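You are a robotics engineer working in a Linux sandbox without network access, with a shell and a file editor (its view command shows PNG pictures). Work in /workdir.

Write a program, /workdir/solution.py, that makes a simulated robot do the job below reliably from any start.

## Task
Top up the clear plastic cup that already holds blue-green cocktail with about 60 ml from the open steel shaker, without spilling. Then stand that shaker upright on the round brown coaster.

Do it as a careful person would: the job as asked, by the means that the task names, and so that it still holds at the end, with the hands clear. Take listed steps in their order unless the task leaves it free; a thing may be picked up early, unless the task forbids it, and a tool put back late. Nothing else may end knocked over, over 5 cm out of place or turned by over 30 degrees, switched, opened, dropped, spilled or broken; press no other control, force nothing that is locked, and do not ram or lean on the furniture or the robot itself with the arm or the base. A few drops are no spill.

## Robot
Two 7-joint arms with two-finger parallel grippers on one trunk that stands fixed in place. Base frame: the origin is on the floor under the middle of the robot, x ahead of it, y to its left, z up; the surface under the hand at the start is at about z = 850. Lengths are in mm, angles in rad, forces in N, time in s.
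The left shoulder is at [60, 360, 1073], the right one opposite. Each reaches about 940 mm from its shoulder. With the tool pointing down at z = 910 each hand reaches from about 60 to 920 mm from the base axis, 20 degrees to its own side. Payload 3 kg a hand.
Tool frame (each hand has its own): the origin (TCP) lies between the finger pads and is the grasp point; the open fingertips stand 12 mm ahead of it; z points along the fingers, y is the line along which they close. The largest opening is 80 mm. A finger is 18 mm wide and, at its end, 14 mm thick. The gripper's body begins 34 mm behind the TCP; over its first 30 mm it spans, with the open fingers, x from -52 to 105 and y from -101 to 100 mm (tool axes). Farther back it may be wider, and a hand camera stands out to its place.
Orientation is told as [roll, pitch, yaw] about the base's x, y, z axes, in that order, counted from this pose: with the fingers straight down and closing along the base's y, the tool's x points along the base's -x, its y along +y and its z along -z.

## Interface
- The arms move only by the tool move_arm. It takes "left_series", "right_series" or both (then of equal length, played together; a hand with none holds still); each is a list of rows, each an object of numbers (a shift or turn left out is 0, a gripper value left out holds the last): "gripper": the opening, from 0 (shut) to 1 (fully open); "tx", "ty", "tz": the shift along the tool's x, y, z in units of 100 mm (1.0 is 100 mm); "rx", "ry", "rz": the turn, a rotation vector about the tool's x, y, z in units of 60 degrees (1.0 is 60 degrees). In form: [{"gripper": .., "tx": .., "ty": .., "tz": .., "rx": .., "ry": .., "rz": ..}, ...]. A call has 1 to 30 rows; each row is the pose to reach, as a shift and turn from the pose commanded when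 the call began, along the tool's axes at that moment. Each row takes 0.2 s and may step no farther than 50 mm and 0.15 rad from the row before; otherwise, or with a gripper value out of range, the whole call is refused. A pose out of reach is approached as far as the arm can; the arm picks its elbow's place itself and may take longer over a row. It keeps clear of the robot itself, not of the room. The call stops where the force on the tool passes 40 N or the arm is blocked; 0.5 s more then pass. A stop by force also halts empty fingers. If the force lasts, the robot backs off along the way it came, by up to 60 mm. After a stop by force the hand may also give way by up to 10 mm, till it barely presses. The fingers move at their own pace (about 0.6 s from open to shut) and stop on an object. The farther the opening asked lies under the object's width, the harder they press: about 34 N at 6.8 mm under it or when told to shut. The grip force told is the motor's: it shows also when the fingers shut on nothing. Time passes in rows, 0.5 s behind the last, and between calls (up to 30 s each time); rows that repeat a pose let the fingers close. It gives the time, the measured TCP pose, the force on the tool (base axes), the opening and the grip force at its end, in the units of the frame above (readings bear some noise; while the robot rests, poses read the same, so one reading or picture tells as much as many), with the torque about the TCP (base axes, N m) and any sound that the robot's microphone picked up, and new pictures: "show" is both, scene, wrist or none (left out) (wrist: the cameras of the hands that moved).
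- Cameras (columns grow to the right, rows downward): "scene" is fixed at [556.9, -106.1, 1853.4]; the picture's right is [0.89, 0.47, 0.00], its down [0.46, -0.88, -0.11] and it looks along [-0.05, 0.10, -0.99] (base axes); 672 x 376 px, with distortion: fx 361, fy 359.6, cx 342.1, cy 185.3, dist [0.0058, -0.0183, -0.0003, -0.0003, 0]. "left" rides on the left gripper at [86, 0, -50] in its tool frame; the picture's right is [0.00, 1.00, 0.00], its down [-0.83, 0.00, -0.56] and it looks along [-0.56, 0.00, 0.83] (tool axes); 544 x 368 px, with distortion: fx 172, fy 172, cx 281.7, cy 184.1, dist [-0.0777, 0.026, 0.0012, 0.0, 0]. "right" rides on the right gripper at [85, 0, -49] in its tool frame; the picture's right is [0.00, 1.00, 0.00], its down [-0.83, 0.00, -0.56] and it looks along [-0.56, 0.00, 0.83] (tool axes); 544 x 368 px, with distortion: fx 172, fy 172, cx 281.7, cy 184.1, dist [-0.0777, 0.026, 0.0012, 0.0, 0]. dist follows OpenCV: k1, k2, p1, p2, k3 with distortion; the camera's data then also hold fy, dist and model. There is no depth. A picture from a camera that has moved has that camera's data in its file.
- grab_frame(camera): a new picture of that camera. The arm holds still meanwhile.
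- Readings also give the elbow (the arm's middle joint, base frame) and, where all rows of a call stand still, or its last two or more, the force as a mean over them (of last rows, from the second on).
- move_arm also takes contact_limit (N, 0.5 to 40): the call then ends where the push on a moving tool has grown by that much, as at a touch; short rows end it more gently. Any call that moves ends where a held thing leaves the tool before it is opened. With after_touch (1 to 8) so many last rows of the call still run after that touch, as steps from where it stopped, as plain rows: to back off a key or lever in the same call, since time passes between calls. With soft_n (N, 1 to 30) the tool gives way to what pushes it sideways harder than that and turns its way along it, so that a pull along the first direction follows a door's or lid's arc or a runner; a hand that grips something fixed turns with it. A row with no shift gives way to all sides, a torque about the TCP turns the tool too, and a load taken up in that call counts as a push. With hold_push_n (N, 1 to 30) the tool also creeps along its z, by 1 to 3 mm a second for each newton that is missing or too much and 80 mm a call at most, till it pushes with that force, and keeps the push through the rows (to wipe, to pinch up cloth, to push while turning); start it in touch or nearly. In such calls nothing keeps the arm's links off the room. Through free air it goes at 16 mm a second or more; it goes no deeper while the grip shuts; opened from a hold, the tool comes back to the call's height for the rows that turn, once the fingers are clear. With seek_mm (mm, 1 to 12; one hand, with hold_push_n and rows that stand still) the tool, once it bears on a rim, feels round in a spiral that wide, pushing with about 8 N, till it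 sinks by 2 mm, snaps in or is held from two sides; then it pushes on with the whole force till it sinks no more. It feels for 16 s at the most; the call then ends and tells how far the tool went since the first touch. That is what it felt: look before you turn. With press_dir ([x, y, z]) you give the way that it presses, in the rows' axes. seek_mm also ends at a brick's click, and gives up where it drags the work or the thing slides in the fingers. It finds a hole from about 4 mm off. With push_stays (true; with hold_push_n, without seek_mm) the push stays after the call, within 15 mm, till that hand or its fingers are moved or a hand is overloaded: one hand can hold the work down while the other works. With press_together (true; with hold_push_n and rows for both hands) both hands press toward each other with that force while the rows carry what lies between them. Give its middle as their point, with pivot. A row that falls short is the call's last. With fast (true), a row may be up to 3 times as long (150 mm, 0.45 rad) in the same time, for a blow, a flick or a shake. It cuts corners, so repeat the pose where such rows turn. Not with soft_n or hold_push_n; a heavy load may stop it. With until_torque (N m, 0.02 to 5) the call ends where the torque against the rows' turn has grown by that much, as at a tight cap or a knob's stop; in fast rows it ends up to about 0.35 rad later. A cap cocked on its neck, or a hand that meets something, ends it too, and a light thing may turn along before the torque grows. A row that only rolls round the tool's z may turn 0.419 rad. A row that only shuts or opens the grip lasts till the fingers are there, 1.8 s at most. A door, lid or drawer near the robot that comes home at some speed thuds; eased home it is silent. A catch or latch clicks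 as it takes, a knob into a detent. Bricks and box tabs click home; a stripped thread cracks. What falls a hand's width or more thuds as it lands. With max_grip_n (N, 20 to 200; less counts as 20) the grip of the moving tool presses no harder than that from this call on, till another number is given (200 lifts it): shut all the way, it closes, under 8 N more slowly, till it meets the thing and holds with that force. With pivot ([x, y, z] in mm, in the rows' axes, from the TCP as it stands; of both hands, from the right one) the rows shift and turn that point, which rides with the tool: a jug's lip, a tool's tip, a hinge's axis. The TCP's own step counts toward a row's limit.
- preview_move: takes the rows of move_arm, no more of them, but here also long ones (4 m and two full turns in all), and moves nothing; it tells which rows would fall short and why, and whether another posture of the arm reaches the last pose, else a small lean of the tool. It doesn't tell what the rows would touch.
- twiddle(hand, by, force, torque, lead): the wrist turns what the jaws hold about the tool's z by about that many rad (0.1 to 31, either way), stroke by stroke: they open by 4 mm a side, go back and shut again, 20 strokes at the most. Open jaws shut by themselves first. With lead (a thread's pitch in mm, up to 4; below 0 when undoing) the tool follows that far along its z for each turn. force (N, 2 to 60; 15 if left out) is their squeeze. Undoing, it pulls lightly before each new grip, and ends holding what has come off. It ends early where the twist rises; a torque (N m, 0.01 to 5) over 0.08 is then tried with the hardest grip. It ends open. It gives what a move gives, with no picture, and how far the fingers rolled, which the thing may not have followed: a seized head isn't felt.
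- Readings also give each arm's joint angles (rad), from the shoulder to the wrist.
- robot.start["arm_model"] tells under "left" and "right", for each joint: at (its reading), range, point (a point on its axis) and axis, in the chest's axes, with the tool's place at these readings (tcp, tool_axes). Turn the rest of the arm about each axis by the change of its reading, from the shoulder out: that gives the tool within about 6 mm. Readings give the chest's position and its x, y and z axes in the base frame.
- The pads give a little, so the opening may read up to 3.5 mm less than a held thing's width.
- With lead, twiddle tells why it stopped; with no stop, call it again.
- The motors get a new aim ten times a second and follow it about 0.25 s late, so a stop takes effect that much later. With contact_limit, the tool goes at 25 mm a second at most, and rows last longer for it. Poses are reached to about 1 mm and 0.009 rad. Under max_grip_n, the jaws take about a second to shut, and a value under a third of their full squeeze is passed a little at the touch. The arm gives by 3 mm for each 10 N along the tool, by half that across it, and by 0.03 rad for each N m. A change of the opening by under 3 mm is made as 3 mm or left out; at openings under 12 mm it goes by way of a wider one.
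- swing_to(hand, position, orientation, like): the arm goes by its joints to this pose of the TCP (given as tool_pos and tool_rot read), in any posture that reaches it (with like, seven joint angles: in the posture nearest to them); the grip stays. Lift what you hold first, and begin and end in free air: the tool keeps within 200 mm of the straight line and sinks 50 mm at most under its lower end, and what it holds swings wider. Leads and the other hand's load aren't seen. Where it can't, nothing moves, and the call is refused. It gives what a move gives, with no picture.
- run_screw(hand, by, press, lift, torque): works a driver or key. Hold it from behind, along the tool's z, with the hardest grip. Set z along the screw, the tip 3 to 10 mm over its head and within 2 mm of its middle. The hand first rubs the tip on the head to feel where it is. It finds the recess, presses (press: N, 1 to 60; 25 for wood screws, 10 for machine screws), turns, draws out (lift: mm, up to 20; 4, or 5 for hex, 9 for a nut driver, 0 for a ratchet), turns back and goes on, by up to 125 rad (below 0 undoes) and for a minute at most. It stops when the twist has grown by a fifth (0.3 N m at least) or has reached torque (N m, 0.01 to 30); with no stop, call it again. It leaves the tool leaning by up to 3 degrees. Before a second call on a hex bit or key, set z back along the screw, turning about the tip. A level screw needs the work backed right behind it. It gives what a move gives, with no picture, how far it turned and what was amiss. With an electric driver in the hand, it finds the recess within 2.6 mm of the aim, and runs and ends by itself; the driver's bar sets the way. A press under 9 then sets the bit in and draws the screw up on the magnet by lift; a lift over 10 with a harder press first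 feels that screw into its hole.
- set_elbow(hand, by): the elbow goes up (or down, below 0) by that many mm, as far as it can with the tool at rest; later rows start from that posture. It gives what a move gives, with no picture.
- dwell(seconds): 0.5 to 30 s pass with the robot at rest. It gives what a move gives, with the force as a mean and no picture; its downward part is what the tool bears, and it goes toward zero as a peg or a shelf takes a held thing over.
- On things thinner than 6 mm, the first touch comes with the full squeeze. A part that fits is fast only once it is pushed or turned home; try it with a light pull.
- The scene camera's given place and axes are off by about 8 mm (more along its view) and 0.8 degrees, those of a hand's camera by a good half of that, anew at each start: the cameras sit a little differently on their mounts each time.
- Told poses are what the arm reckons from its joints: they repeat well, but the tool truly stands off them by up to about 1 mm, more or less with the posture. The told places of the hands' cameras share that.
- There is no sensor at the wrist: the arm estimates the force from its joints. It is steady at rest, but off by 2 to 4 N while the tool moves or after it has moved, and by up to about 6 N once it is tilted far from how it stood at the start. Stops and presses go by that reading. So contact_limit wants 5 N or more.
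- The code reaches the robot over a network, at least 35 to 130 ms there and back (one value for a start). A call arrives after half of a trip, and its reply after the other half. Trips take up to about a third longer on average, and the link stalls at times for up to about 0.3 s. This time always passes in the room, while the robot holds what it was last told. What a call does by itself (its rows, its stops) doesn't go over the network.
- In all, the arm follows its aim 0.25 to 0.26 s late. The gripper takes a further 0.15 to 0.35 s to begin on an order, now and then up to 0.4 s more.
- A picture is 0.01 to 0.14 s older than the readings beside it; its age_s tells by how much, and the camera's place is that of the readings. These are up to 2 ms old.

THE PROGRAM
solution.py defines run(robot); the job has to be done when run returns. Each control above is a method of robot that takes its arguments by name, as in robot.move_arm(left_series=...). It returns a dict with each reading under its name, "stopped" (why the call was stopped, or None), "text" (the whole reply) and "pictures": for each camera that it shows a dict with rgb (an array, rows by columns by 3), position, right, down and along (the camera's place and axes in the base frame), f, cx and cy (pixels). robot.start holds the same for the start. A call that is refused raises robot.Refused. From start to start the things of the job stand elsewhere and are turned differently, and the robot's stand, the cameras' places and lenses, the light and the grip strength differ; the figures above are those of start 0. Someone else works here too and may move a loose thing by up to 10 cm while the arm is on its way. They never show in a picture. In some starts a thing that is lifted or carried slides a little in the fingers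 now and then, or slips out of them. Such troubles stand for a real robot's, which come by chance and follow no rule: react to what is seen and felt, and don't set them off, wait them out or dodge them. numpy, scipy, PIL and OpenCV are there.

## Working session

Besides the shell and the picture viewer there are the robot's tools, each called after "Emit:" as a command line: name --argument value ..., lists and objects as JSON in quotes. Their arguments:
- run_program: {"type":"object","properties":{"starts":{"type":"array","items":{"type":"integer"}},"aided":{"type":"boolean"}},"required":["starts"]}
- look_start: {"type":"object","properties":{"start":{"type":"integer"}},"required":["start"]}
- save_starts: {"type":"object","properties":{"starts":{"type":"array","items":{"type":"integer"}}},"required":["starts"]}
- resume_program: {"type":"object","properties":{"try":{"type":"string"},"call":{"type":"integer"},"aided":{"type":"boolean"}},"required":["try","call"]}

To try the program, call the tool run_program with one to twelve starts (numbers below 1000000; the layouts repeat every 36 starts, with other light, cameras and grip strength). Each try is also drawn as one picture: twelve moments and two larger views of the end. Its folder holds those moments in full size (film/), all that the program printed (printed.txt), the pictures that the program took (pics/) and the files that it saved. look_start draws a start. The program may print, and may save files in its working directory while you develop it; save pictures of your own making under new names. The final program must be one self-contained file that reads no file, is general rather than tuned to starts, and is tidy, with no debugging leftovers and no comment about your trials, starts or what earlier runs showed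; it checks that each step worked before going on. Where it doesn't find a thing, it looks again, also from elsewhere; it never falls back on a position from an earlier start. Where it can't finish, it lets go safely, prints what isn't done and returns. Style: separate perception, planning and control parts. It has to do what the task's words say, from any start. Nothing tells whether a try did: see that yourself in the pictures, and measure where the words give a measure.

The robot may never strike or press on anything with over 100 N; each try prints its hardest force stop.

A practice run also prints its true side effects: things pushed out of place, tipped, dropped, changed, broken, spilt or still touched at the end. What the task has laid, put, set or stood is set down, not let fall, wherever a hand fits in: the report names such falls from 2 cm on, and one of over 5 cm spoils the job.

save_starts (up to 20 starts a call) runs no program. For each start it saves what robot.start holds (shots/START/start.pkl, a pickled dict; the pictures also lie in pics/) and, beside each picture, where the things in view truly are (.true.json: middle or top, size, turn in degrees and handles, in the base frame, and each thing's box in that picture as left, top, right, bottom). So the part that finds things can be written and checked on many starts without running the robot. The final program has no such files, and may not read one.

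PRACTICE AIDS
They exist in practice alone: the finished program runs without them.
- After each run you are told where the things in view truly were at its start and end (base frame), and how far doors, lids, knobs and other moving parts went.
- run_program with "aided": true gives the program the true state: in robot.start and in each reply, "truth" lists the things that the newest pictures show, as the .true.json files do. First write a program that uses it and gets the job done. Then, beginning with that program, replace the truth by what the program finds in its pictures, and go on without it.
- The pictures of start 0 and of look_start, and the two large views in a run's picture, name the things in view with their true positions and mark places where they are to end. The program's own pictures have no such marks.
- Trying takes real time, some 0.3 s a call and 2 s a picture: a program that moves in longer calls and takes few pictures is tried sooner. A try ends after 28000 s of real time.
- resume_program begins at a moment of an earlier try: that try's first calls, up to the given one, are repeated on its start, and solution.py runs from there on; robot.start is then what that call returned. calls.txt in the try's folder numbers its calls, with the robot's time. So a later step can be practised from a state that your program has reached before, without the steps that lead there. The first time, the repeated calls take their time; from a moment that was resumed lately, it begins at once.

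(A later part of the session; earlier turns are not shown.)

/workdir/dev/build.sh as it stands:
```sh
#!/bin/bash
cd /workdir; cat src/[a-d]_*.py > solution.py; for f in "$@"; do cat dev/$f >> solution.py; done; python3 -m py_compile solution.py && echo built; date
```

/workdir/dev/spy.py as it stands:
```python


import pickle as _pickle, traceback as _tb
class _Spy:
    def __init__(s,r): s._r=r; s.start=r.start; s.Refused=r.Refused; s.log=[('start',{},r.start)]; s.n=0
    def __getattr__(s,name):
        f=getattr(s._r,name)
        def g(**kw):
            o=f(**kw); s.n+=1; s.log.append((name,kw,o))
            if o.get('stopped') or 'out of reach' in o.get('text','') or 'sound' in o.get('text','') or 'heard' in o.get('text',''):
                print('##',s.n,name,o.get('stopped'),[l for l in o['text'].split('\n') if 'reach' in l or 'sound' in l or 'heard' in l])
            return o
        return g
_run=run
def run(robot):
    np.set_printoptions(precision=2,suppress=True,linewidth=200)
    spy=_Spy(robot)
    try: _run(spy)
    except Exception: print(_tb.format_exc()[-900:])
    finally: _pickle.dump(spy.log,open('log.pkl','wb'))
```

```bash
cd /workdir; cat src/b_see.py
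```

```text
# ======================================================================================
# Perception
# ======================================================================================

PAD_MIDDLE = np.array([-1.5, 0.0, 4.4])  # between the dark finger pads, in the tool frame
PAD_SPAN = 92.0  # from one pad's middle to the other's, with the hand open
MOUTH_R = 41.8  # the dark opening of the shaker
SEARCH_AREA = ((250.0, 1100.0), (-700.0, 750.0))
GRID = 4.0


def cup_radius(z):
    """Inner radius of the cup at a height."""
    return 35.8 - 0.16 * (CUP_RIM_Z - z)


def cup_volume(low, high):
    """What the cup holds between two levels."""
    a, b = cup_radius(low), cup_radius(high)
    return np.pi * (high - low) * (a * a + a * b + b * b) / 3e3


class View:
    """A picture, the camera that took it, and balls that cover the robot's parts before it."""

    def __init__(self, picture, shift=0.0, blockers=None):
        self.rgb = picture["rgb"].astype(np.float32)
        self.position = np.array(picture["position"], float) + shift
        self.axes = np.array([picture["right"], picture["down"], picture["along"]], float)
        self.focal = np.array([picture["f"], picture.get("fy", picture["f"])], float)
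        self.middle = np.array([picture["cx"], picture["cy"]], float)
        self.dist = np.array(picture.get("dist", np.zeros(5)), float)
        self.size = np.array(self.rgb.shape[1::-1])
        self.blockers = blockers
        self.white = None

    def project(self, points):
        """Pixels of points; those far outside the field of view land well off the picture."""
        local = (points - self.position) @ self.axes.T
        x, y = np.moveaxis(local[..., :2] / np.maximum(local[..., 2:], 1e-3), -1, 0)
        k1, k2, p1, p2, k3 = self.dist
        r2 = np.minimum(x * x + y * y, 1.2 * ((self.size / 2 / self.focal) ** 2).sum())
        radial = 1 + r2 * (k1 + r2 * (k2 + r2 * k3))
        bent = np.stack([x * (radial + 2 * p1 * y) + p2 * (r2 + 2 * x * x),
                         y * (radial + 2 * p2 * x) + p1 * (r2 + 2 * y * y)], axis=-1)
        return np.where(local[..., 2:] > 1e-3, np.clip(bent * self.focal + self.middle, -9e3, 9e3), -9e3)

    def rays(self, pixels):
        matrix = np.array([[self.focal[0], 0, self.middle[0]], [0, self.focal[1], self.middle[1]], [0, 0, 1]])
        flat = cv2.undistortPoints(np.array(pixels, float).reshape(-1, 1, 2), matrix, self.dist).reshape(-1, 2)
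        return unit(np.c_[flat, np.ones(len(flat))] @ self.axes)

    def sees(self, points):
        """Which points are in the picture and not behind the robot."""
        pixels = self.project(points)
        seen = ((pixels > 2) & (pixels < self.size - 3)).all(axis=-1)
        if self.blockers is not None:
            seen &= ~sight_blocked(self.position, points, *self.blockers)
        return seen

    @staticmethod
    def sample(image, pixels):
        u, v = (pixels[..., i].astype(np.float32) for i in (0, 1))
        return cv2.remap(image, u, v, cv2.INTER_LINEAR, borderMode=cv2.BORDER_REPLICATE)

    def colours(self):
        """Red, green and blue as shares of the counter's colour, which takes out the light's cast."""
        if self.white is None:
            counter = plane_grid(((450.0, 1000.0), (-550.0, 550.0)), TABLE_Z, 15.0)
            found = self.sample(self.rgb, self.project(counter))[self.sees(counter)]
            self.white = np.median(found if len(found) > 50 else self.rgb.reshape(-1, 3), axis=0)
        return np.moveaxis(cv2.GaussianBlur(self.rgb, (0, 0), 0.7) / np.maximum(self.white, 1), -1, 0)


def sight_blocked(eye, points, centres, radii):
    """Which lines from the eye to points pass through a ball (but for those round the eye)."""
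    offsets = centres - eye
    ranges = np.linalg.norm(offsets, axis=1)
    offsets, ranges, radii = (a[ranges > radii + 20] for a in (offsets, ranges, radii))
    lengths = np.linalg.norm(points - eye, axis=-1, keepdims=True)
    ahead = (points - eye) / lengths @ offsets.T
    return ((ahead > 0) & (ahead < lengths) & (ranges ** 2 - ahead ** 2 < radii ** 2)).any(axis=-1)


def plane_grid(area, z, step):
    x, y = np.meshgrid(np.arange(*area[0], step), np.arange(*area[1], step), indexing="ij")
    return np.stack([x, y, np.full_like(x, z)], axis=-1)


def darkness(view):
    return 1.0 - view.colours().mean(axis=0)


def turquoise(view):
    red, green, blue = view.colours()
    return np.minimum(green, blue) - red


def cork(view):
    red, _, blue = view.colours()
    return (red - blue) / (red + blue + 0.2)


@dataclass
class Disc:
    """The level disc by which a thing is known: its colour, where that begins and is sure, its size."""

    colour: object
    faint: float
    sure: float
    radius: float
    z: float


DISCS = {"shaker": Disc(darkness, 0.40, 0.55, MOUTH_R, TABLE_Z + SHAKER_HEIGHT),
         "cup": Disc(turquoise, 0.12, 0.35, 28.0, 872.0),
         "coaster": Disc(cork, 0.09, 0.17, COASTER_R, COASTER_Z)}


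def disc_evidence(view, disc, grid):
    """For each place of the grid: how much the view shows the disc there and something else round it."""
    likeness = np.clip((disc.colour(view) - disc.faint) / (disc.sure - disc.faint), 0, 1)
    seen = view.sees(grid).astype(np.float32)
    likeness = view.sample(likeness.astype(np.float32), view.project(grid)) * seen
    half = int((disc.radius + 24) / GRID)
    span = np.hypot(*np.mgrid[-half:half + 1, -half:half + 1]) * GRID
    means = []
    for shape, least in ((span < disc.radius, 0.7), ((span > disc.radius + 6) & (span < disc.radius + 22), 0.3)):
        kernel = (shape / shape.sum()).astype(np.float32)
        total, cover = (cv2.filter2D(a, -1, kernel, borderType=cv2.BORDER_CONSTANT) for a in (likeness, seen))
        means.append(total / np.maximum(cover, least))
    return np.maximum(0.0, means[0] - 1.5 * means[1])


def search_disc(views, disc, near=None):
    """The rough middle of the disc that the views show, or None."""
    area = SEARCH_AREA if near is None else [(c - 200.0, c + 200.0) for c in near[:2]]
    grid = plane_grid(area, disc.z, GRID)
    evidence = [disc_evidence(view, disc, grid) for view in views]
    # The cameras disagree by a centimetre or so.
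    total = sum(cv2.dilate(e, np.ones((5, 5))) + 0.2 * e for e in evidence)
    best = np.unravel_index(total.argmax(), total.shape)
    return grid[best] if total[best] > 0.4 else None


@dataclass
class Fit:
    values: np.ndarray
    share: float  # of the outline, found where it should be


def find_edges(view, image, outline, reach, least):
    """Where the image falls most steeply across a closed outline: pixels, normals, and which count."""
    pixels = view.project(outline)
    tangents = np.roll(pixels, -1, axis=0) - np.roll(pixels, 1, axis=0)
    normals = unit(np.c_[tangents[:, 1], -tangents[:, 0]] + 1e-9)
    normals *= np.sign((normals * (pixels - view.project(outline.mean(axis=0)))).sum(axis=1, keepdims=True))
    steps = np.arange(-reach - 1.5, reach + 1.6, 0.25)
    profiles = view.sample(image, pixels[:, None] + steps[:, None] * normals[:, None])
    drops = cv2.GaussianBlur(profiles[:, :-12] - profiles[:, 12:], (7, 1), 1.5)
    best, rows = drops[:, 1:-1].argmax(axis=1) + 1, np.arange(len(drops))
    before, peak, after = (drops[rows, best + i] for i in (-1, 0, 1))
    offsets = steps[best + 6] + 0.125 * (after - before) / np.maximum(2 * peak - before - after, 1e-6)
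    good = (peak > least) & (peak >= before) & (peak >= after)
    return pixels + offsets[:, None] * normals, normals, good


def fit_outline(view, image, outline_of, guess, spread, reaches, least, usable=None):
    """Fit an outline with some free values to the edge of a bright patch of the image.

    spread says how far each value may be from its guess; usable picks the points to go by.
    """
    image = np.ascontiguousarray(image, np.float32)
    guess = values = np.array(guess, float)
    for reach in reaches:
        outline = outline_of(values)
        edges, normals, good = find_edges(view, image, outline, reach, least)
        good &= view.sees(outline) & (True if usable is None else usable(outline))
        if good.sum() < 8:
            return Fit(guess, 0.0)

        def misses(trial):
            across = ((view.project(outline_of(trial)) - edges) * normals).sum(axis=1)
            return np.r_[across[good], 0.5 * (trial - guess) / spread]

        values = least_squares(misses, values, loss="cauchy", f_scale=max(0.4, reach / 5), x_scale=spread).x
    return Fit(values, (np.abs(misses(values)[:good.sum()]) < 0.9).sum() / len(good))


def fit_disc(view, disc, guess, doubt=12.0, z_spread=0.01, usable=None):
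    """The middle of a disc that lies within doubt of the guess."""
    scale = view.focal[0] / np.linalg.norm(on_level(guess, disc.z) - view.position)
    ring = circle(np.zeros(3), disc.radius, 90)
    reach = max(3.0, doubt * scale)
    return fit_outline(view, disc.colour(view), lambda middle: middle + ring, on_level(guess, disc.z),
                       np.array([50.0, 50.0, z_spread]), (reach, max(2.5, reach / 2), 2.0),
                       0.5 * (disc.sure - disc.faint), usable)


def camera_shift(picture, tcp, tool):
    """How far a hand's camera is from its told place, in the tool frame, going by the open pads.

    None if the pads do not stand out clearly in this picture.
    """
    view = View(picture)
    pads = view.project(tcp + (PAD_MIDDLE + np.outer([-0.5, 0.5], [0.0, PAD_SPAN, 0.0])) @ tool.T)
    left, top = np.maximum(0, pads[0] - [60, 55]).astype(int)
    right, bottom = (pads[1] + [60, 60]).astype(int)
    grey = cv2.GaussianBlur(view.rgb.mean(axis=2), (0, 0), 0.7)[top:bottom, left:right]
    dark = (grey < 0.5 * np.percentile(grey, 3) + 0.42 * np.median(grey)).astype(np.uint8)
    dark = cv2.morphologyEx(dark, cv2.MORPH_OPEN, cv2.getStructuringElement(cv2.MORPH_ELLIPSE, (7, 7)))
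    _, _, stats, middles = cv2.connectedComponentsWithStats(dark)
    stats, middles = stats[1:], middles[1:] + [left, top]
    if len(stats) < 2:
        return None
    pair = [np.linalg.norm(middles - pad, axis=1).argmin() for pad in pads]
    span = middles[pair[1]] - middles[pair[0]]
    if span[0] < 100 or abs(span[1]) > 4:
        return None
    areas, heights = stats[pair, cv2.CC_STAT_AREA] / span[0] ** 2, stats[pair, cv2.CC_STAT_HEIGHT] / span[0]
    if np.abs(areas - 0.039).max() > 0.005 or np.ptp(areas) > 0.0035 or np.ptp(heights) > 0.014:
        return None
    rays = view.rays(middles[pair]) @ tool
    ranges = np.linalg.lstsq(np.c_[-rays[0], rays[1]], [0.0, PAD_SPAN, 0.0], rcond=None)[0]
    return PAD_MIDDLE - ranges @ rays / 2 - (view.position - tcp) @ tool


def through_mouth(view, cup, points):
    """Which points in the cup are seen through its open top, and not through its wall."""
    share = (CUP_RIM_Z - points[:, 2]) / (view.position[2] - points[:, 2])
    crossing = points + share[:, None] * (view.position - points)
    return np.linalg.norm(crossing[:, :2] - cup[:2], axis=1) < CUP_RIM_R - 5.0


def clear_of(view, solid, points, margin=4.0):
    """Which points lie beside the picture of a convex solid, given by points on it."""
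    hull = cv2.convexHull(view.project(solid).astype(np.float32))
    return np.array([cv2.pointPolygonTest(hull, (float(u), float(v)), True) < -margin
                     for u, v in view.project(points)])


def fit_drink(view, guess, spread, reaches, shaker=None):
    """The middle of the drink's surface in the cup; shaker is what may stand before it."""
    ring = circle(np.zeros(3), 1.0, 120)

    def usable(points):
        free = through_mouth(view, points.mean(axis=0), points)
        return free if shaker is None else free & clear_of(view, shaker, points)

    return fit_outline(view, turquoise(view), lambda middle: middle + cup_radius(middle[2]) * ring,
                       guess, np.array(spread, float), reaches, 0.1, usable)


def plain_spots(views):
    """Places on the counter far from lanes, buttons and things, and how far: the plainest first."""
    grid = plane_grid(SEARCH_AREA, TABLE_Z, GRID)
    marked, known = np.zeros(grid.shape[:2], bool), np.zeros(grid.shape[:2], bool)
    for view in views:
        grey = view.sample(view.colours().mean(axis=0), view.project(grid))
        detail = cv2.GaussianBlur(grey, (0, 0), 1.0) - cv2.GaussianBlur(grey, (0, 0), 3.0)
        near = np.linalg.norm(grid - view.position, axis=-1) < 3.6 * view.focal[0]
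        seen = cv2.erode((view.sees(grid) & near).astype(np.uint8), np.ones((5, 5))) > 0
        marked |= seen & ~known & ((np.abs(detail) > 0.03) | (grey < 0.6))
        known |= seen
    room = cv2.distanceTransform((known & ~marked).astype(np.uint8), cv2.DIST_L2, 5) * GRID
    ridge = (room >= 55.0) & (room >= cv2.dilate(room, np.ones((5, 5))) - 3.0)
    order = np.argsort(-room[ridge])
    return grid[ridge][order], room[ridge][order]
```

```bash
cd /workdir; cat src/c_plan.py
```

```text
# ======================================================================================
# Planning
# ======================================================================================

# Balls that cover the hand and the wrist, in the tool frame: x, y, z, radius, wanted clearance.
HAND_BALLS = np.array(
    [(0, 0, z, 47, 6) for z in (-125, -165, -205, -250)]
    + [(0, y, -125, 33, 8) for y in (-65, 65)]
    + [(0, y, -57, 25, 8) for y in (-80, -40, 0, 40, 80)]
    + [(0, y, -80, 30, 8) for y in (-74, 0, 74)]
    + [(-36, 0, -57, 17, 1), (91, 0, -63, 22, 6), (52, 0, -80, 14, 6)]
    + [(0, y, z, 14, 5) for y in (-48, 48) for z in (0, -22)], float)
LINK_RADII = np.array([65, 65, 62, 62, 62, 62, 62, 45, 42, 45, 60, 55], float)
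LINK_CLEARANCE = 8.0
FORE_LINKS = 5  # balls from this one on may come near the arm's own pedestal
ARM_GAP = 25.0  # kept between the two arms
CEILING_Z = 1680.0
MAST = (-160.0, 0.0, 45.0, 2000.0)

PARK = {"right": np.array([400.0, -470.0, 1230.0]), "left": np.array([400.0, 470.0, 1230.0])}
LOW_CARRY, HIGH_CARRY = 30.0, 100.0  # height of the shaker's foot over the counter
MAX_TILT = np.radians(90.0)
# The way into a grasp: how far short of it and how far over it the hand is at each station.
FAR_LOOK, NEAR_LOOK, LINED_UP = (90.0, 170.0), (45.0, 40.0), (35.0, 0.0)


class Arm:
    """Kinematics of one arm; every method works on many postures at once."""

    def __init__(self, start, hand):
        model = start["arm_model"][hand]
        chest, chest_axes = np.array(start["chest position"]), np.array(start["chest axes"])
        self.hand = hand
        self.zero = np.array(model["at"])
        self.low, self.high = np.array(model["range"]).T
        self.points = np.array(model["point"]) @ chest_axes + chest
        self.axes = unit(np.array(model["axis"]) @ chest_axes)
        self.tcp = np.array(model["tcp"]) @ chest_axes + chest
        self.tool = (np.array(model["tool_axes"]) @ chest_axes).T
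        self.skews = np.cross(np.eye(3), self.axes[:, None, :])
        self.shoulder = self.points[1]
        self.forearm_sign = np.sign(self.axes[4] @ (self.points[4] - self.points[3]))
        self.inward = -np.sign(self.shoulder[1])

    def forward(self, joints):
        """TCP, tool axes, and the points and directions of the joints' axes."""
        count = len(joints)
        rot, shift = np.tile(np.eye(3), (count, 1, 1)), np.zeros((count, 3))
        points, axes = np.empty((count, 7, 3)), np.empty((count, 7, 3))
        for i, skew in enumerate(self.skews):
            points[:, i], axes[:, i] = rot @ self.points[i] + shift, rot @ self.axes[i]
            angle = (joints[:, i] - self.zero[i])[:, None, None]
            rot = rot @ (np.eye(3) + np.sin(angle) * skew + (1 - np.cos(angle)) * (skew @ skew))
            shift = points[:, i] - rot @ self.points[i]
        return rot @ self.tcp + shift, rot @ self.tool, points, axes

    def pursue(self, joints, tcp, tool, rounds):
        """Go for poses with the least joint motion, as the robot does. Also tells which arrived."""
        lever = 300.0
        for done in range(rounds + 1):
            at, now, points, axes = self.forward(joints)
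            twist = np.cross(now, tool, axis=1).sum(axis=2) / 2
            cosine = ((now * tool).sum(axis=(1, 2)) - 1) / 2
            sine = np.linalg.norm(twist, axis=1) + 1e-9
            error = np.hstack([(tcp - at) / lever, twist * (np.arctan2(sine, cosine) / sine)[:, None]])
            if done == rounds:
                return joints, np.linalg.norm(error, axis=1) < 0.006
            columns = np.concatenate([np.cross(axes, at[:, None] - points) / lever, axes], axis=2)
            gram = columns.transpose(0, 2, 1) @ columns + 1e-3 * np.eye(6)
            step = (columns @ np.linalg.solve(gram, error[..., None]))[..., 0]
            step /= np.maximum(1.0, np.abs(step).max(axis=1, keepdims=True) / 0.5)
            joints = np.clip(joints + step, self.low, self.high)

    def postures(self, tcp, tool, seeds):
        """Various postures for each pose: the index of the pose, and the joint angles."""
        index = np.repeat(np.arange(len(tcp)), seeds)
        middle, spread = (self.low + self.high) / 2, (self.high - self.low) / 2
        spread = spread * [0.55, 0.6, 0.6, 0.6, 0.95, 0.7, 0.7]
        guesses = middle + spread * np.random.default_rng(0).uniform(-1, 1, (len(index), 7))
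        joints, arrived = self.pursue(guesses, tcp[index], tool[index], 30)
        arrived &= self.slack(joints) > 0.1
        return index[arrived], joints[arrived]

    def slack(self, joints):
        return np.minimum(joints - self.low, self.high - joints).min(axis=1)

    def balls(self, joints, grip=None):
        """Centres, radii and wanted clearances of balls that cover the arm and what it holds."""
        tcp, tool, points, axes = self.forward(joints)
        shoulder, upper, elbow, wrist = (points[:, i] for i in (1, 2, 3, 4))
        along, across = axes[:, 4] * self.forearm_sign, axes[:, 5] * self.inward
        links = [(shoulder + upper) / 2, upper, elbow + 45 * axes[:, 3], elbow - 45 * axes[:, 3]]
        links += [wrist - back * along + aside * across for back, aside in
                  ((384, 0), (320, 0), (260, 0), (190, 50), (130, 80), (65, 90), (0, 78), (0, 0))]
        hand = HAND_BALLS
        if grip is not None:
            wall = grip.outline()
            hand = np.vstack([hand, np.hstack([wall, np.tile([2.0, 2.0], (len(wall), 1))])])
        centres = tcp[:, None] + hand[:, :3] @ tool.transpose(0, 2, 1)
        return (np.concatenate([np.stack(links, axis=1), centres], axis=1),
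                np.r_[LINK_RADII, hand[:, 3]],
                np.r_[np.full(len(links), LINK_CLEARANCE), hand[:, 4]])


def gap_to_post(centres, post):
    """Distance of points from an upright cylinder given as x, y, radius, top."""
    x, y, radius, top = post
    aside = np.hypot(centres[..., 0] - x, centres[..., 1] - y) - radius
    over = centres[..., 2] - top
    return np.hypot(np.maximum(aside, 0), np.maximum(over, 0)) + np.minimum(np.maximum(aside, over), 0)


def cup_posts(cup):
    """The cup, and the carriage that it stands on."""
    return [(cup[0], cup[1], CUP_RIM_R, CUP_RIM_Z), (cup[0], cup[1], 80.0, TABLE_Z + 14.0)]


def shaker_posts(shaker):
    return [(shaker[0], shaker[1], SHAKER_RIM_R + 2.0, shaker[2] + SHAKER_HEIGHT)]


class Room:
    """What one arm has to keep clear of: the counter, things on it, and the other arm."""

    def __init__(self, arm, posts, rival):
        self.arm, self.posts, self.rival = arm, list(posts) + [MAST], rival

    def adding(self, posts):
        return Room(self.arm, self.posts[:-1] + list(posts), self.rival)

    def clearance(self, joints, grip=None):
        """The least gap beyond the wanted clearance, for each posture."""
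        centres, radii, wanted = self.arm.balls(joints, grip)
        gaps = np.minimum(CEILING_Z - centres[..., 2], 1e3)
        for post in self.posts:
            gaps = np.minimum(gaps, gap_to_post(centres, post))
        pedestal = (*self.arm.shoulder[:2], 95.0, self.arm.shoulder[2] + 75.0)
        gaps[:, FORE_LINKS:] = np.minimum(gaps[:, FORE_LINKS:], gap_to_post(centres[:, FORE_LINKS:], pedestal))
        places, sizes = self.rival
        squares = (centres ** 2).sum(-1)[..., None] - 2 * centres @ places.T + (places ** 2).sum(-1)
        gaps = np.minimum(gaps, (np.sqrt(np.maximum(squares, 0)) - sizes).min(axis=-1) - ARM_GAP)
        gaps = gaps - radii - wanted
        # The hand's height over the counter is set by the paths themselves; it only may not touch.
        over = centres[..., 2] - TABLE_Z - radii
        links = len(LINK_RADII)
        gaps[:, :links] = np.minimum(gaps[:, :links], over[:, :links] - LINK_CLEARANCE)
        return np.where(over[:, links:].min(axis=1) < -4.0, -1.0, gaps.min(axis=1))

    def follow(self, joints, path, grip=None):
        """Play paths (TCP and tool axes by candidate and step): last postures, and costs.

        The cost is infinite where the arm would touch something or not get there, and grows near
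        obstacles, the joints' ends and postures in which the joints have to race.
        """
        tcp, tool = path
        joints, cost = joints.copy(), np.zeros(len(joints))
        for step in range(tcp.shape[1]):
            live = np.flatnonzero(np.isfinite(cost))
            if not len(live):
                break
            at, now = self.arm.forward(joints[live])[:2]
            length = (np.linalg.norm(tcp[live, step] - at, axis=1) / 300
                      + np.linalg.norm(tool[live, step] - now, axis=(1, 2)) / 1.4 + 0.02)
            reached, arrived = self.arm.pursue(joints[live], tcp[live, step], tool[live, step], 4)
            race = np.abs(reached - joints[live]).max(axis=1) / length
            slack, gap = self.arm.slack(reached), self.clearance(reached, grip)
            strain = (np.maximum(0, 1 - slack / 0.4) ** 2 + np.maximum(0, 1 - gap / 20) ** 2
                      + np.maximum(0, race / 4 - 0.4) ** 2)
            strain[~arrived | (slack < 0.04) | (gap < 0) | (race > 7)] = np.inf
            joints[live], cost[live] = reached, np.maximum(cost[live], strain)
        return joints, cost

    def swing_cost(self, begin, ends, grip=None):
        """Cost of going by the joints from one posture to each of some others."""
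        shares = np.linspace(0, 1, 13)
        joints = (begin + shares[:, None, None] * (ends - begin)).reshape(-1, 7)
        gap = self.clearance(joints, grip).reshape(len(shares), -1)[1:].min(axis=0)
        tcp = self.arm.forward(joints)[0].reshape(len(shares), -1, 3)
        line = tcp[0] + shares[:, None, None] * (tcp[-1] - tcp[0])
        stray = np.linalg.norm(tcp - line, axis=-1).max(axis=0)
        sink = np.minimum(tcp[0, :, 2], tcp[-1, :, 2]) - tcp[..., 2].min(axis=0)
        cost = 0.02 * np.abs(ends - begin).sum(axis=1) + np.maximum(0, 1 - gap / 40) ** 2
        return np.where((gap > 5) & (stray < 190) & (sink < 45), cost, np.inf)


# ---- Paths: each gives the TCP and the tool axes, by candidate and step ----

def approach_path(foot, azimuth, stations):
    """Poses at stations (short of, over) on the way into a grasp of the shaker standing at foot."""
    tcp, tool = Grip.intended().upright_pose(foot, azimuth)
    short, over = np.array(stations, float).T
    tcp = tcp[:, None] - short[:, None] * heading(azimuth)[:, None] + over[:, None] * UP
    return tcp, np.repeat(tool[:, None], len(short), axis=1)


def carry_path(grip, foot, azimuth, goal, goal_azimuth, height, steps=12):
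    """The upright shaker goes up to the height of travel, across, and to its goal."""
    shares = np.r_[0.0, np.linspace(0, 1, steps + 1), 1.0]
    feet = foot[:, None] + shares[:, None] * (goal - foot)[:, None]
    feet[:, 1:-1, 2] = TABLE_Z + height[:, None]
    return grip.upright_pose(feet, azimuth[:, None] + shares * (goal_azimuth - azimuth)[:, None])


def pour_path(grip, cup, azimuth, aside, tilts):
    """The shaker leans by tilts toward azimuth + aside, with its lip coming over the cup."""
    tilts = np.asarray(tilts, float)
    way = heading(azimuth + aside)[:, None]
    lean = turn(np.cross(UP, way) * tilts[:, None])
    upright = grip.upright_axes(azimuth)[:, None]
    tool = lean @ upright
    lip = tool @ grip.rim + SHAKER_RIM_R * (lean @ way[..., None])[..., 0]
    degrees = np.degrees(tilts)
    before = np.interp(degrees, [0, 20, 45, 55], [70, 52, 12, 4])
    over = np.interp(degrees, [0, 20, 45, 55, 65, 75, 85], [101, 88, 48, 36, 27, 20, 14])
    tcp = on_level(cup, CUP_RIM_Z) - before[:, None] * way + over[:, None] * UP - lip
    lowest = ((tcp[..., 2, None] + tool[..., 2, :] @ HAND_BALLS[:, :3].T) - HAND_BALLS[:, 3]).min(axis=-1)
    tcp[..., 2] += np.maximum(0.0, TABLE_Z + 12.0 - lowest)
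    return tcp, tool


def pour_start(grip, cup, azimuth, aside):
    """Where the shaker's foot is before it begins to lean."""
    tcp, tool = pour_path(grip, cup, azimuth, aside, [0.0])
    return tcp[:, 0] + tool[:, 0] @ grip.foot


# ---- Search: options are grown step by step, and the best ones kept ----

class Options(dict):
    """Named arrays with one row for each way of doing the steps planned so far."""

    def __len__(self):
        return len(self["cost"])

    def rows(self, index):
        return Options({name: column[index] for name, column in self.items()})

    def branch(self, **choices):
        """Every row with every combination of the choices."""
        grid = np.meshgrid(np.arange(len(self)), *choices.values(), indexing="ij")
        grown = self.rows(grid[0].ravel())
        grown.update({name: column.ravel() for name, column in zip(choices, grid[1:])})
        return grown

    def best(self, count=None, per=None, each=1):
        """The feasible rows, cheapest first; at most `each` for one value of the columns `per`."""
        order = np.argsort(self["cost"])
        order = order[np.isfinite(self["cost"][order])]
        if per:
            taken, kept = {}, []
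            for row in order:
                key = tuple(round(float(self[name][row]), 3) for name in per)
                taken[key] = taken.get(key, 0) + 1
                if taken[key] <= each:
                    kept.append(row)
            order = np.array(kept, int)
        return self.rows(order[:count])

    def follow(self, room, path, grip=None):
        self["joints"], cost = room.follow(self["joints"], path, grip)
        self["cost"] = self["cost"] + cost


def holding_options(joints, foot, azimuth):
    """The one option of an arm that already holds the shaker."""
    return Options(joints=joints[None], foot=foot[None], azimuth=np.array([azimuth]), cost=np.zeros(1))


def plan_grasps(room, joints, foot):
    """Ways to swing to the shaker, take it and lift it."""
    arm = room.arm
    azimuths = bearing(arm.shoulder, foot) + np.radians(np.arange(-120, 121, 10))
    tcp, tool = approach_path(foot, azimuths, [FAR_LOOK])
    index, postures = arm.postures(tcp[:, 0], tool[:, 0], 40)
    beside = room.adding(shaker_posts(foot))
    options = Options(joints=postures, entry=postures, grasp=azimuths[index], azimuth=azimuths[index],
                      cost=np.zeros(len(index)))
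    stations = [FAR_LOOK, (75.0, 125.0), (60.0, 80.0), NEAR_LOOK, LINED_UP, (0.0, 0.0), (0.0, LOW_CARRY)]
    options.follow(room, approach_path(foot, options["grasp"], stations))
    options = options.best()
    options["cost"] += beside.swing_cost(joints, options["entry"])
    options["foot"] = np.tile(foot + LOW_CARRY * UP, (len(options), 1))
    options["elbow"] = np.round(options["joints"][:, [0, 4]] @ [1.0, 0.01] * 2)
    return options.best(per=("grasp", "elbow")).best(48, per=("grasp",), each=4)


def plan_pours(room, options, grip, cup, watcher_shoulder):
    """Ways to go on by carrying the shaker to the cup and leaning it toward the watching arm."""
    azimuths = bearing(room.arm.shoulder, cup) + np.radians(np.arange(-90, 91, 15))
    options = options.branch(pour=azimuths, aside=np.radians([-90, -75, -60, -45, 45, 60, 75, 90]),
                             to_cup=[LOW_CARRY, HIGH_CARRY])
    away = np.abs(wrap(options["pour"] + options["aside"] - bearing(cup, watcher_shoulder)))
    swivel = wrap(options["pour"] - options["azimuth"])
    options["cost"] = (options["cost"] + 0.25 * (options["to_cup"] > LOW_CARRY) + 0.05 * np.abs(swivel)
                       + 0.3 * np.maximum(0, away - 1.2) + 0.3 * np.abs(np.abs(options["aside"]) - 1.25))
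    options = options.rows((away < np.radians(125)) & (np.abs(swivel) < 2.2))
    start = pour_start(grip, cup, options["pour"], options["aside"])
    goal_azimuth = options["azimuth"] + wrap(options["pour"] - options["azimuth"])
    options.follow(room, carry_path(grip, options["foot"], options["azimuth"], start, goal_azimuth,
                                    options["to_cup"], steps=8), grip)
    options["foot"], options["azimuth"] = start, goal_azimuth
    options = options.best(900)
    options["upright"] = options["joints"]
    tilts = np.linspace(0, MAX_TILT, 10)[1:]
    options.follow(room, pour_path(grip, cup, options["pour"], options["aside"], tilts), grip)
    options["joints"] = options["upright"]
    return options.best()


def plan_placings(room, options, grip, spot):
    """Ways to go on by standing the shaker on the spot, letting go and drawing back."""
    azimuths = bearing(room.arm.shoulder, spot) + np.radians(np.arange(-100, 101, 10))
    options = options.branch(place=azimuths, to_spot=[LOW_CARRY, HIGH_CARRY])
    swivel = wrap(options["place"] - options["azimuth"])
    options["cost"] = options["cost"] + 0.25 * (options["to_spot"] > LOW_CARRY) + 0.05 * np.abs(swivel)
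    goal = np.tile(spot, (len(options), 1))
    options.follow(room, carry_path(grip, options["foot"], options["azimuth"], goal,
                                    options["azimuth"] + swivel, options["to_spot"]), grip)
    options = options.best(300)
    stations = [LINED_UP, NEAR_LOOK, (60.0, 80.0), (75.0, 125.0), FAR_LOOK]
    options.follow(room, approach_path(spot, options["place"], stations))
    return options.best()


def body_along(arm, joints, path, grip):
    """Balls that cover an arm at the steps of one path."""
    joints, postures = joints[None], [joints]
    for tcp, tool in zip(*path):
        joints = arm.pursue(joints, tcp[None], tool[None], 6)[0]
        postures.append(joints[0])
    centres, radii, _ = arm.balls(np.array(postures), grip)
    return centres.reshape(-1, 3), np.tile(radii, len(postures))


@dataclass
class Lookout:
    """Where a free hand watches from, and the posture and pose over it by which it comes and goes."""

    entry: np.ndarray
    above: tuple
    post: tuple


def plan_lookout(room, joints, mount, target, azimuths, ranges, blockers):
    """A pose from which the hand's camera (at mount in the tool frame) looks down on the target."""
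    options = Options(cost=np.zeros(1)).branch(
        side=azimuths, range=ranges, dip=np.radians([48, 56]), style=np.arange(4), squint=np.radians([-25, 0, 25]))
    ahead = options["side"] + np.pi + options["squint"]
    styles = [side_axes(ahead, np.radians(pitch)) * [roll, roll, 1] for pitch, roll in
              ((15, 1), (38, 1), (65, -1), (85, -1))]
    options["tool"] = np.array(styles)[options["style"], np.arange(len(options))]
    dip = options["dip"][:, None]
    eyes = target + options["range"][:, None] * (heading(options["side"]) * np.cos(dip) + UP * np.sin(dip))
    options["tcp"] = eyes - options["tool"] @ mount
    ring = circle(target, 30.0, 8)
    hidden = np.array([sight_blocked(eye, ring, *blockers).mean() for eye in eyes])
    off_middle = np.abs(wrap(options["side"] - np.mean(azimuths)))
    options["cost"] = 2 * hidden + options["range"] / 250 + 0.3 * np.abs(options["squint"]) + 0.15 * off_middle ** 2
    options = options.rows(hidden < 0.45).best(500)
    if not len(options):
        return None
    rise = 110.0 * UP - 40.0 * heading(options["side"] + np.pi)
    options["above"] = options["tcp"] + rise
    index, postures = room.arm.postures(options["above"], options["tool"], 5)
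    options = options.rows(index)
    options["joints"] = options["entry"] = postures
    shares = np.linspace(0, 1, 4)[:, None]
    tcp = options["above"][:, None] + shares * (options["tcp"] - options["above"])[:, None]
    options.follow(room, (tcp, np.repeat(options["tool"][:, None], len(shares), axis=1)))
    options = options.best(200)
    options["cost"] += room.swing_cost(joints, options["entry"])
    options = options.best(1)
    if not len(options):
        return None
    tool = options["tool"][0]
    return Lookout(options["entry"][0], (options["above"][0], tool), (options["tcp"][0], tool))
```

```bash
cd /workdir; cat src/d_ctl.py
```

```text
# ======================================================================================
# Control
# ======================================================================================

ROW_SECONDS = 0.2
HELD_GAP = (66.0, 78.5)  # the fingers' opening while they hold the shaker


class Rig:
    """The robot: its latest readings, its moves and its pictures."""

    def __init__(self, robot):
        self.robot = robot
        self.state = dict(robot.start)
        self.arms = {hand: Arm(robot.start, hand) for hand in HANDS}
        self.grips = dict.fromkeys(HANDS)
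        self.shifts = {hand: [] for hand in HANDS}
        self.mounts = {}

    def call(self, control, **arguments):
        reply = getattr(self.robot, control)(**arguments)
        self.state.update(reply)
        return reply

    def pose(self, hand):
        return np.array(self.state[hand + "_tool_pos"], float), axes_from_angles(self.state[hand + "_tool_rot"])

    def joints(self, hand):
        return np.array(self.state[hand + "_joint angles"], float)

    def gap(self, hand):
        return self.state[hand + "_finger_gap"]

    def body(self, hand):
        centres, radii, _ = self.arms[hand].balls(self.joints(hand)[None], self.grips[hand])
        return centres[0], radii

    def room(self, hand, posts):
        return Room(self.arms[hand], posts, self.body(other(hand)))

    def view(self, camera, picture):
        """A view from a picture of now; a hand's camera is set right by the pads that it shows."""
        blockers = tuple(np.concatenate(part) for part in zip(*map(self.body, HANDS)))
        if camera == "scene":
            return View(picture, 0.0, blockers)
        tcp, tool = self.pose(camera)
        shift = camera_shift(picture, tcp, tool) if self.gap(camera) > 79.0 else None
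        if shift is not None:
            self.shifts[camera].append(shift)
        view = View(picture, tool @ np.median(self.shifts[camera] or [np.zeros(3)], axis=0), blockers)
        self.mounts[camera] = (view.position - tcp) @ tool
        return view

    def look(self, camera):
        return self.view(camera, self.call("grab_frame", camera=camera)["pictures"][camera])

    def play(self, hand, path, speed, spin, **limits):
        """Go through the poses of a path, at up to speed (mm/s) and spin (rad/s). Tells why it stopped."""
        at, now = self.pose(hand)
        tcp, tool = np.vstack([at, path[0]]), np.concatenate([now[None], np.reshape(path[1], (-1, 3, 3))])
        turns = rotvec_of(tool[:-1].transpose(0, 2, 1) @ tool[1:])
        times = np.maximum(np.linalg.norm(np.diff(tcp, axis=0), axis=1) / speed, np.linalg.norm(turns, axis=1) / spin)
        clock = np.r_[0.0, np.cumsum(times + 1e-6)]
        paces = np.ones(int(np.ceil(clock[-1] / ROW_SECONDS)))
        if len(paces) > 2:
            paces = np.r_[0.5, paces, 0.5]
        place = np.interp(np.cumsum(paces) / paces.sum() * clock[-1], clock, np.arange(len(clock)))
        leg = np.minimum(place.astype(int), len(turns) - 1)
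        share = (place - leg)[:, None]
        tcp, tool = tcp[leg] + share * (tcp[leg + 1] - tcp[leg]), tool[leg] @ turn(share * turns[leg])
        for first in range(0, len(tcp), 30):
            steps = np.hstack([(tcp[first:first + 30] - at) @ now / 100,
                               rotvec_of(now.T @ tool[first:first + 30]) / (np.pi / 3)])
            rows = [dict(zip(("tx", "ty", "tz", "rx", "ry", "rz"), map(float, step))) for step in steps]
            stopped = self.call("move_arm", **{hand + "_series": rows}, **limits)["stopped"]
            self.check_hold(hand)
            if stopped or not self.is_at(hand, tcp[first:first + 30][-1], tool[first:first + 30][-1]):
                return stopped or "the arm fell short"
            at, now = tcp[first:first + 30][-1], tool[first:first + 30][-1]
        return None

    def move(self, hand, path, speed=150.0, spin=0.5):
        stopped = self.play(hand, path, speed, spin)
        if stopped:
            raise Trouble(f"the {hand} hand did not get where it should ({stopped})")

    def is_at(self, hand, tcp, tool):
        at, now = self.pose(hand)
        return np.linalg.norm(at - tcp) < 8.0 and np.linalg.norm(rotvec_of(now.T @ tool)) < 0.06

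    def swing(self, hand, joints):
        tcp, tool = (part[0] for part in self.arms[hand].forward(joints[None])[:2])
        try:
            stopped = self.call("swing_to", hand=hand, position=tcp.tolist(), like=joints.tolist(),
                                orientation=angles_from_axes(tool).tolist())["stopped"]
        except self.robot.Refused as refusal:
            stopped = refusal
        if stopped or not self.is_at(hand, tcp, tool):
            raise Trouble(f"the {hand} arm could not swing ({stopped})")

    def shut(self, hand):
        self.call("move_arm", **{hand + "_series": [{"gripper": 0.0}] * 3})

    def open(self, hand):
        self.grips[hand] = None
        self.call("move_arm", **{hand + "_series": [{"gripper": 1.0}] * 2})

    def check_hold(self, hand):
        if self.grips[hand] is not None and self.gap(hand) < HELD_GAP[0]:
            self.grips[hand] = None
            raise Trouble("the shaker slipped out of the fingers")


def single(path):
    return path[0][0], path[1][0]


class Job:
    def __init__(self, robot):
        self.rig = Rig(robot)
        self.places = {}
        self.poured = 0.0
        self.spots = None
        self.lookouts = dict.fromkeys(HANDS)
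        self.rests = {hand: arm.pursue(arm.zero[None], PARK[hand][None], TOOL_DOWN[None], 40)[0][0]
                      for hand, arm in self.rig.arms.items()}

    # ---- Looking ----

    def locate(self, name, views, near=None):
        """Find a thing in the views and note its place; the nearest good view has the last word."""
        disc = DISCS[name]
        rough = search_disc(views, disc, near)
        if rough is None:
            return False
        self.places[name] = rough
        for view in sorted(views, key=lambda v: np.linalg.norm(v.position - rough)):
            fit = fit_disc(view, disc, rough, doubt=18.0)
            if fit.share > 0.45:
                self.places[name] = fit.values
                break
        return True

    def survey(self, views=()):
        views = list(views) + [self.rig.look(camera) for camera in ("scene",) + HANDS]
        missing = [name for name in DISCS if not self.locate(name, views)]
        if missing:
            raise Trouble("not found: " + ", ".join(missing))
        self.places["shaker"][2] = TABLE_Z
        self.spots = plain_spots(views[-3:])

    def posts(self):
        standing = not any(self.rig.grips.values())
        return cup_posts(self.places["cup"]) + (shaker_posts(self.places["shaker"]) if standing else [])

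    def park(self, hand):
        lookout, self.lookouts[hand] = self.lookouts[hand], None
        if lookout:
            self.rig.move(hand, lookout.above, speed=200.0)
        if not self.rig.is_at(hand, PARK[hand], TOOL_DOWN):
            self.rig.swing(hand, self.rests[hand])

    def watch(self, hand, lookout):
        self.rig.swing(hand, lookout.entry)
        self.lookouts[hand] = lookout
        self.rig.move(hand, lookout.post)

    # ---- Taking the shaker ----

    def choose_grasp(self):
        choices = []
        grip = Grip.intended()
        for hand in HANDS:
            room = self.rig.room(hand, cup_posts(self.places["cup"]))
            options, left_over = plan_grasps(room, self.rig.joints(hand), self.places["shaker"]), 20.0
            if len(options) and not self.enough():
                pours = plan_pours(room, options, grip, self.places["cup"], self.rig.arms[other(hand)].shoulder)
                options = pours.best(40, per=("pour", "aside"), each=2) if len(pours) else options
                left_over -= 10.0 * bool(len(pours))
            else:
                left_over -= 10.0
            if len(options) and left_over <= 10.0:
                placings = plan_placings(room, options, grip, self.places["coaster"])
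                if len(placings):
                    options, left_over = placings, 0.0
            if len(options):
                choices.append((options["cost"][0] + left_over, hand, options.rows([0])))
        if not choices:
            raise Trouble("neither hand can get at the shaker")
        return min(choices, key=lambda choice: choice[0])[1:]

    def take(self, hand, plan):
        rig, azimuth = self.rig, plan["grasp"]
        rig.swing(hand, plan["entry"][0])
        for stations, doubt in (([FAR_LOOK], 60.0), ([NEAR_LOOK], 12.0)):
            foot = self.places["shaker"]
            rig.move(hand, single(approach_path(foot, azimuth, stations)))
            view = rig.look(hand)
            rough = search_disc([view], DISCS["shaker"], foot)
            fit = fit_disc(view, DISCS["shaker"], foot if rough is None else rough, doubt=6.0, z_spread=5.0)
            print("fit", fit)
            if fit.share < 0.5 or apart(fit.values, foot) > doubt:
                raise Trouble("the shaker is no longer where it was")
            self.places["shaker"] = on_level(fit.values, TABLE_Z)
        foot = self.places["shaker"]
        rig.move(hand, single(approach_path(foot, azimuth, [LINED_UP])), speed=80.0)
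        rig.move(hand, single(approach_path(foot, azimuth, [(20.0, 0.0)])), speed=40.0)
        rig.move(hand, single(approach_path(foot, azimuth, [(0.0, 0.0)])), speed=25.0)
        rig.look(hand)
        rig.shut(hand)
        if not HELD_GAP[0] < rig.gap(hand) < HELD_GAP[1]:
            raise Trouble("the fingers did not get hold of the shaker")
        rig.grips[hand] = Grip.intended()
        rig.look(hand)
        rig.move(hand, single(approach_path(foot, azimuth, [(0.0, LOW_CARRY)])), speed=50.0)
        rig.look(hand)

    def holding(self, hand):
        tcp, tool = self.rig.pose(hand)
        return holding_options(self.rig.joints(hand), tcp + tool @ self.rig.grips[hand].foot,
                               np.arctan2(tool[1, 2], tool[0, 2]))

    def carry(self, hand, goal, azimuth, height):
        now = self.holding(hand)
        azimuth = now["azimuth"] + wrap(azimuth - now["azimuth"])
        path = carry_path(self.rig.grips[hand], now["foot"], now["azimuth"], goal[None], azimuth, np.array([height]))
        self.rig.move(hand, single(path), speed=120.0, spin=0.45)
        self.rig.look(hand)

    # ---- Pouring ----

    def enough(self):
        return self.poured > POUR_ML - 5.0

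    def choose_pour(self, hand):
        rig, cup, grip, watcher = self.rig, self.places["cup"], self.rig.grips[hand], other(hand)
        room = rig.room(hand, self.posts())
        pours = plan_pours(room, self.holding(hand), grip, cup, rig.arms[watcher].shoulder)
        placings = plan_placings(room, pours.best(30), grip, self.places["coaster"]) if len(pours) else pours
        for options in (placings, pours):
            options = options.best(6, per=("pour", "aside")) if len(options) else options
            for plan in map(options.rows, np.arange(len(options))[:, None]):
                path = single(pour_path(grip, cup, plan["pour"], plan["aside"], np.radians([20, 45, 70, 90])))
                swept = body_along(rig.arms[hand], plan["upright"][0], path, grip)
                pouring = body_along(rig.arms[hand], plan["upright"][0], path, None)
                late = slice(len(pouring[1]) * 3 // 5, None)
                sides = plan["pour"][0] + plan["aside"][0] + np.radians(np.arange(-75, 76, 15))
                lookout = plan_lookout(Room(rig.arms[watcher], self.posts(), swept), rig.joints(watcher),
                                       rig.mounts[watcher], on_level(cup, 880.0), sides, [190.0, 230.0, 280.0],
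                                       (pouring[0][late], pouring[1][late]))
                if lookout:
                    return plan, lookout
        return None

    def pour(self, hand, plan, lookout):
        rig, watcher = self.rig, other(hand)
        start = pour_start(rig.grips[hand], self.places["cup"], plan["pour"], plan["aside"])[0]
        self.carry(hand, start, plan["pour"], plan["to_cup"][0])
        self.watch(watcher, lookout)
        view = rig.look(watcher)
        rough = search_disc([view], DISCS["cup"], self.places["cup"])
        first = fit_drink(view, self.places["cup"] if rough is None else rough, (30.0, 30.0, 4.0), (8.0, 4.0, 2.0, 2.0))
        print("drink", first, self.places["cup"])
        if first.share < 0.2 or apart(first.values, self.places["cup"]) > 35.0:
            raise Trouble("the cup is no longer where it was")
        surface = self.places["cup"] = first.values

        def lean(degrees, spin):
            path = pour_path(rig.grips[hand], first.values, plan["pour"], plan["aside"], np.radians(degrees))
            rig.move(hand, single(path), speed=80.0, spin=spin)

        def measure():
            tcp, tool = rig.pose(hand)
            fit = fit_drink(rig.look(watcher), surface, (0.01, 0.01, 30.0), (5.0, 2.5, 2.0),
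                            tcp + rig.grips[hand].outline() @ tool.T)
            return fit, cup_volume(first.values[2], fit.values[2])

        lean([0, 10, 20, 30, 40, 45, 50], 0.35)
        rig.look(hand)
        tilt, before, rate = 50.0, (rig.state["time"], 0.0), 0.0
        while tilt < 90.0:
            tilt += 2.5 if self.poured < 2.0 else 1.2
            lean([tilt], 0.12)
            fit, self.poured = measure()
            surface = fit.values
            rate, before = (self.poured - before[1]) / (rig.state["time"] - before[0]), (rig.state["time"], self.poured)
            print(f"t {rig.state['time']} tilt {tilt:.1f} ml {self.poured:.1f} rate {rate:.1f} share {fit.share:.2f}")
            if self.poured + 0.8 * rate > POUR_ML:
                break
        lean([tilt - 10.0], 0.45)
        print("back", measure())
        rig.look(hand)
        lean(np.linspace(tilt - 15.0, 0.0, 8), 0.4)
        fit, self.poured = measure()
        print("end", fit, self.poured)
        self.park(watcher)

    # ---- Setting the shaker down ----

    def set_down(self, hand, spot, plan):
        rig = self.rig
        self.carry(hand, on_level(spot, TABLE_Z + LOW_CARRY), plan["place"], plan["to_spot"][0])
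        grip = rig.grips[hand]
        rig.move(hand, grip.upright_pose(spot + 8.0 * UP, plan["place"][0]), speed=40.0)
        print(rig.play(hand, grip.upright_pose(spot - 8.0 * UP, plan["place"][0]), 5.0, 0.1, contact_limit=8.0))
        print(rig.state[hand + "_force"], self.holding(hand)["foot"])
        rig.open(hand)
        self.places["shaker"] = spot
        tcp, tool = rig.pose(hand)
        rig.move(hand, (tcp - 40.0 * heading(plan["place"][0]), tool), speed=40.0)
        rig.move(hand, single(approach_path(spot, plan["place"], [NEAR_LOOK, FAR_LOOK])))
        rig.look(hand)
        self.park(hand)

    def run(self):
        rig = self.rig
        views = [rig.view(camera, picture) for camera, picture in rig.state["pictures"].items() if camera != "scene"]
        for hand in HANDS:
            self.park(hand)
        self.survey(views)
        print(self.places, rig.shifts)
        hand, plan = self.choose_grasp()
        print(hand, {k: v[0] for k, v in plan.items()})
        self.take(hand, plan)
        plan, lookout = self.choose_pour(hand)
        print({k: v[0] for k, v in plan.items()}, lookout)
        self.pour(hand, plan, lookout)
        self.locate("coaster", [rig.look("scene"), rig.look(other(hand))])
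        placings = plan_placings(rig.room(hand, self.posts()), self.holding(hand), rig.grips[hand], self.places["coaster"])
        self.set_down(hand, self.places["coaster"], placings.rows([0]))


def run(robot):
    Job(robot).run()
```

```bash
cd /workdir; dev/build.sh spy.py; ls runs; cat dev/lib.py; cat dev/mont.py
```

```text
built
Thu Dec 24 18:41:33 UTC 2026
003_start0
004_start0
005_start0
import json,pickle,glob,sys,time,os
_src=''.join(open(f).read() for f in sorted(glob.glob('/workdir/src/[a-d]_*.py')))
open('/tmp/_all.py','w').write(_src)
exec(compile(_src,'/tmp/_all.py','exec'))
np.set_printoptions(precision=2,suppress=True,linewidth=170)
def load(s):
    st=pickle.load(open(f'/workdir/shots/{s}/start.pkl','rb')); th={}
    for c in ['scene','left','right']:
        for t in json.load(open(f'/workdir/shots/{s}/pics/000_{c}.true.json'))['things']: th.setdefault(t['name'],t)
    return st,{k:np.array(th[n]['centre'][:2]+[z]) for k,n,z in (('shaker','shaker tin',850.),('cup','cup of cocktail',919.),('coaster','coaster',856.))}
import cv2,numpy as np,sys
def mont(files,out,cols=2,scale=1.0,crop=None,labels=None):
    ims=[]
    for i,f in enumerate(files):
        im=cv2.imread(f) if isinstance(f,str) else f
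        if crop: im=im[crop[1]:crop[3],crop[0]:crop[2]]
        im=cv2.resize(im,None,fx=scale,fy=scale,interpolation=cv2.INTER_CUBIC)
        lab=labels[i] if labels else (f.split('/')[-1] if isinstance(f,str) else '')
        cv2.putText(im,str(lab),(3,14),0,.45,(0,255,255),1); ims.append(im)
    h=max(i.shape[0] for i in ims); w=max(i.shape[1] for i in ims)
    ims=[cv2.copyMakeBorder(i,0,h-i.shape[0],0,w-i.shape[1],cv2.BORDER_CONSTANT) for i in ims]
    while len(ims)%cols: ims.append(np.zeros_like(ims[0]))
    cv2.imwrite(out,np.vstack([np.hstack(ims[i:i+cols]) for i in range(0,len(ims),cols)]))
if __name__=='__main__':
    mont(sys.argv[4:],sys.argv[1],int(sys.argv[2]),float(sys.argv[3]))
```

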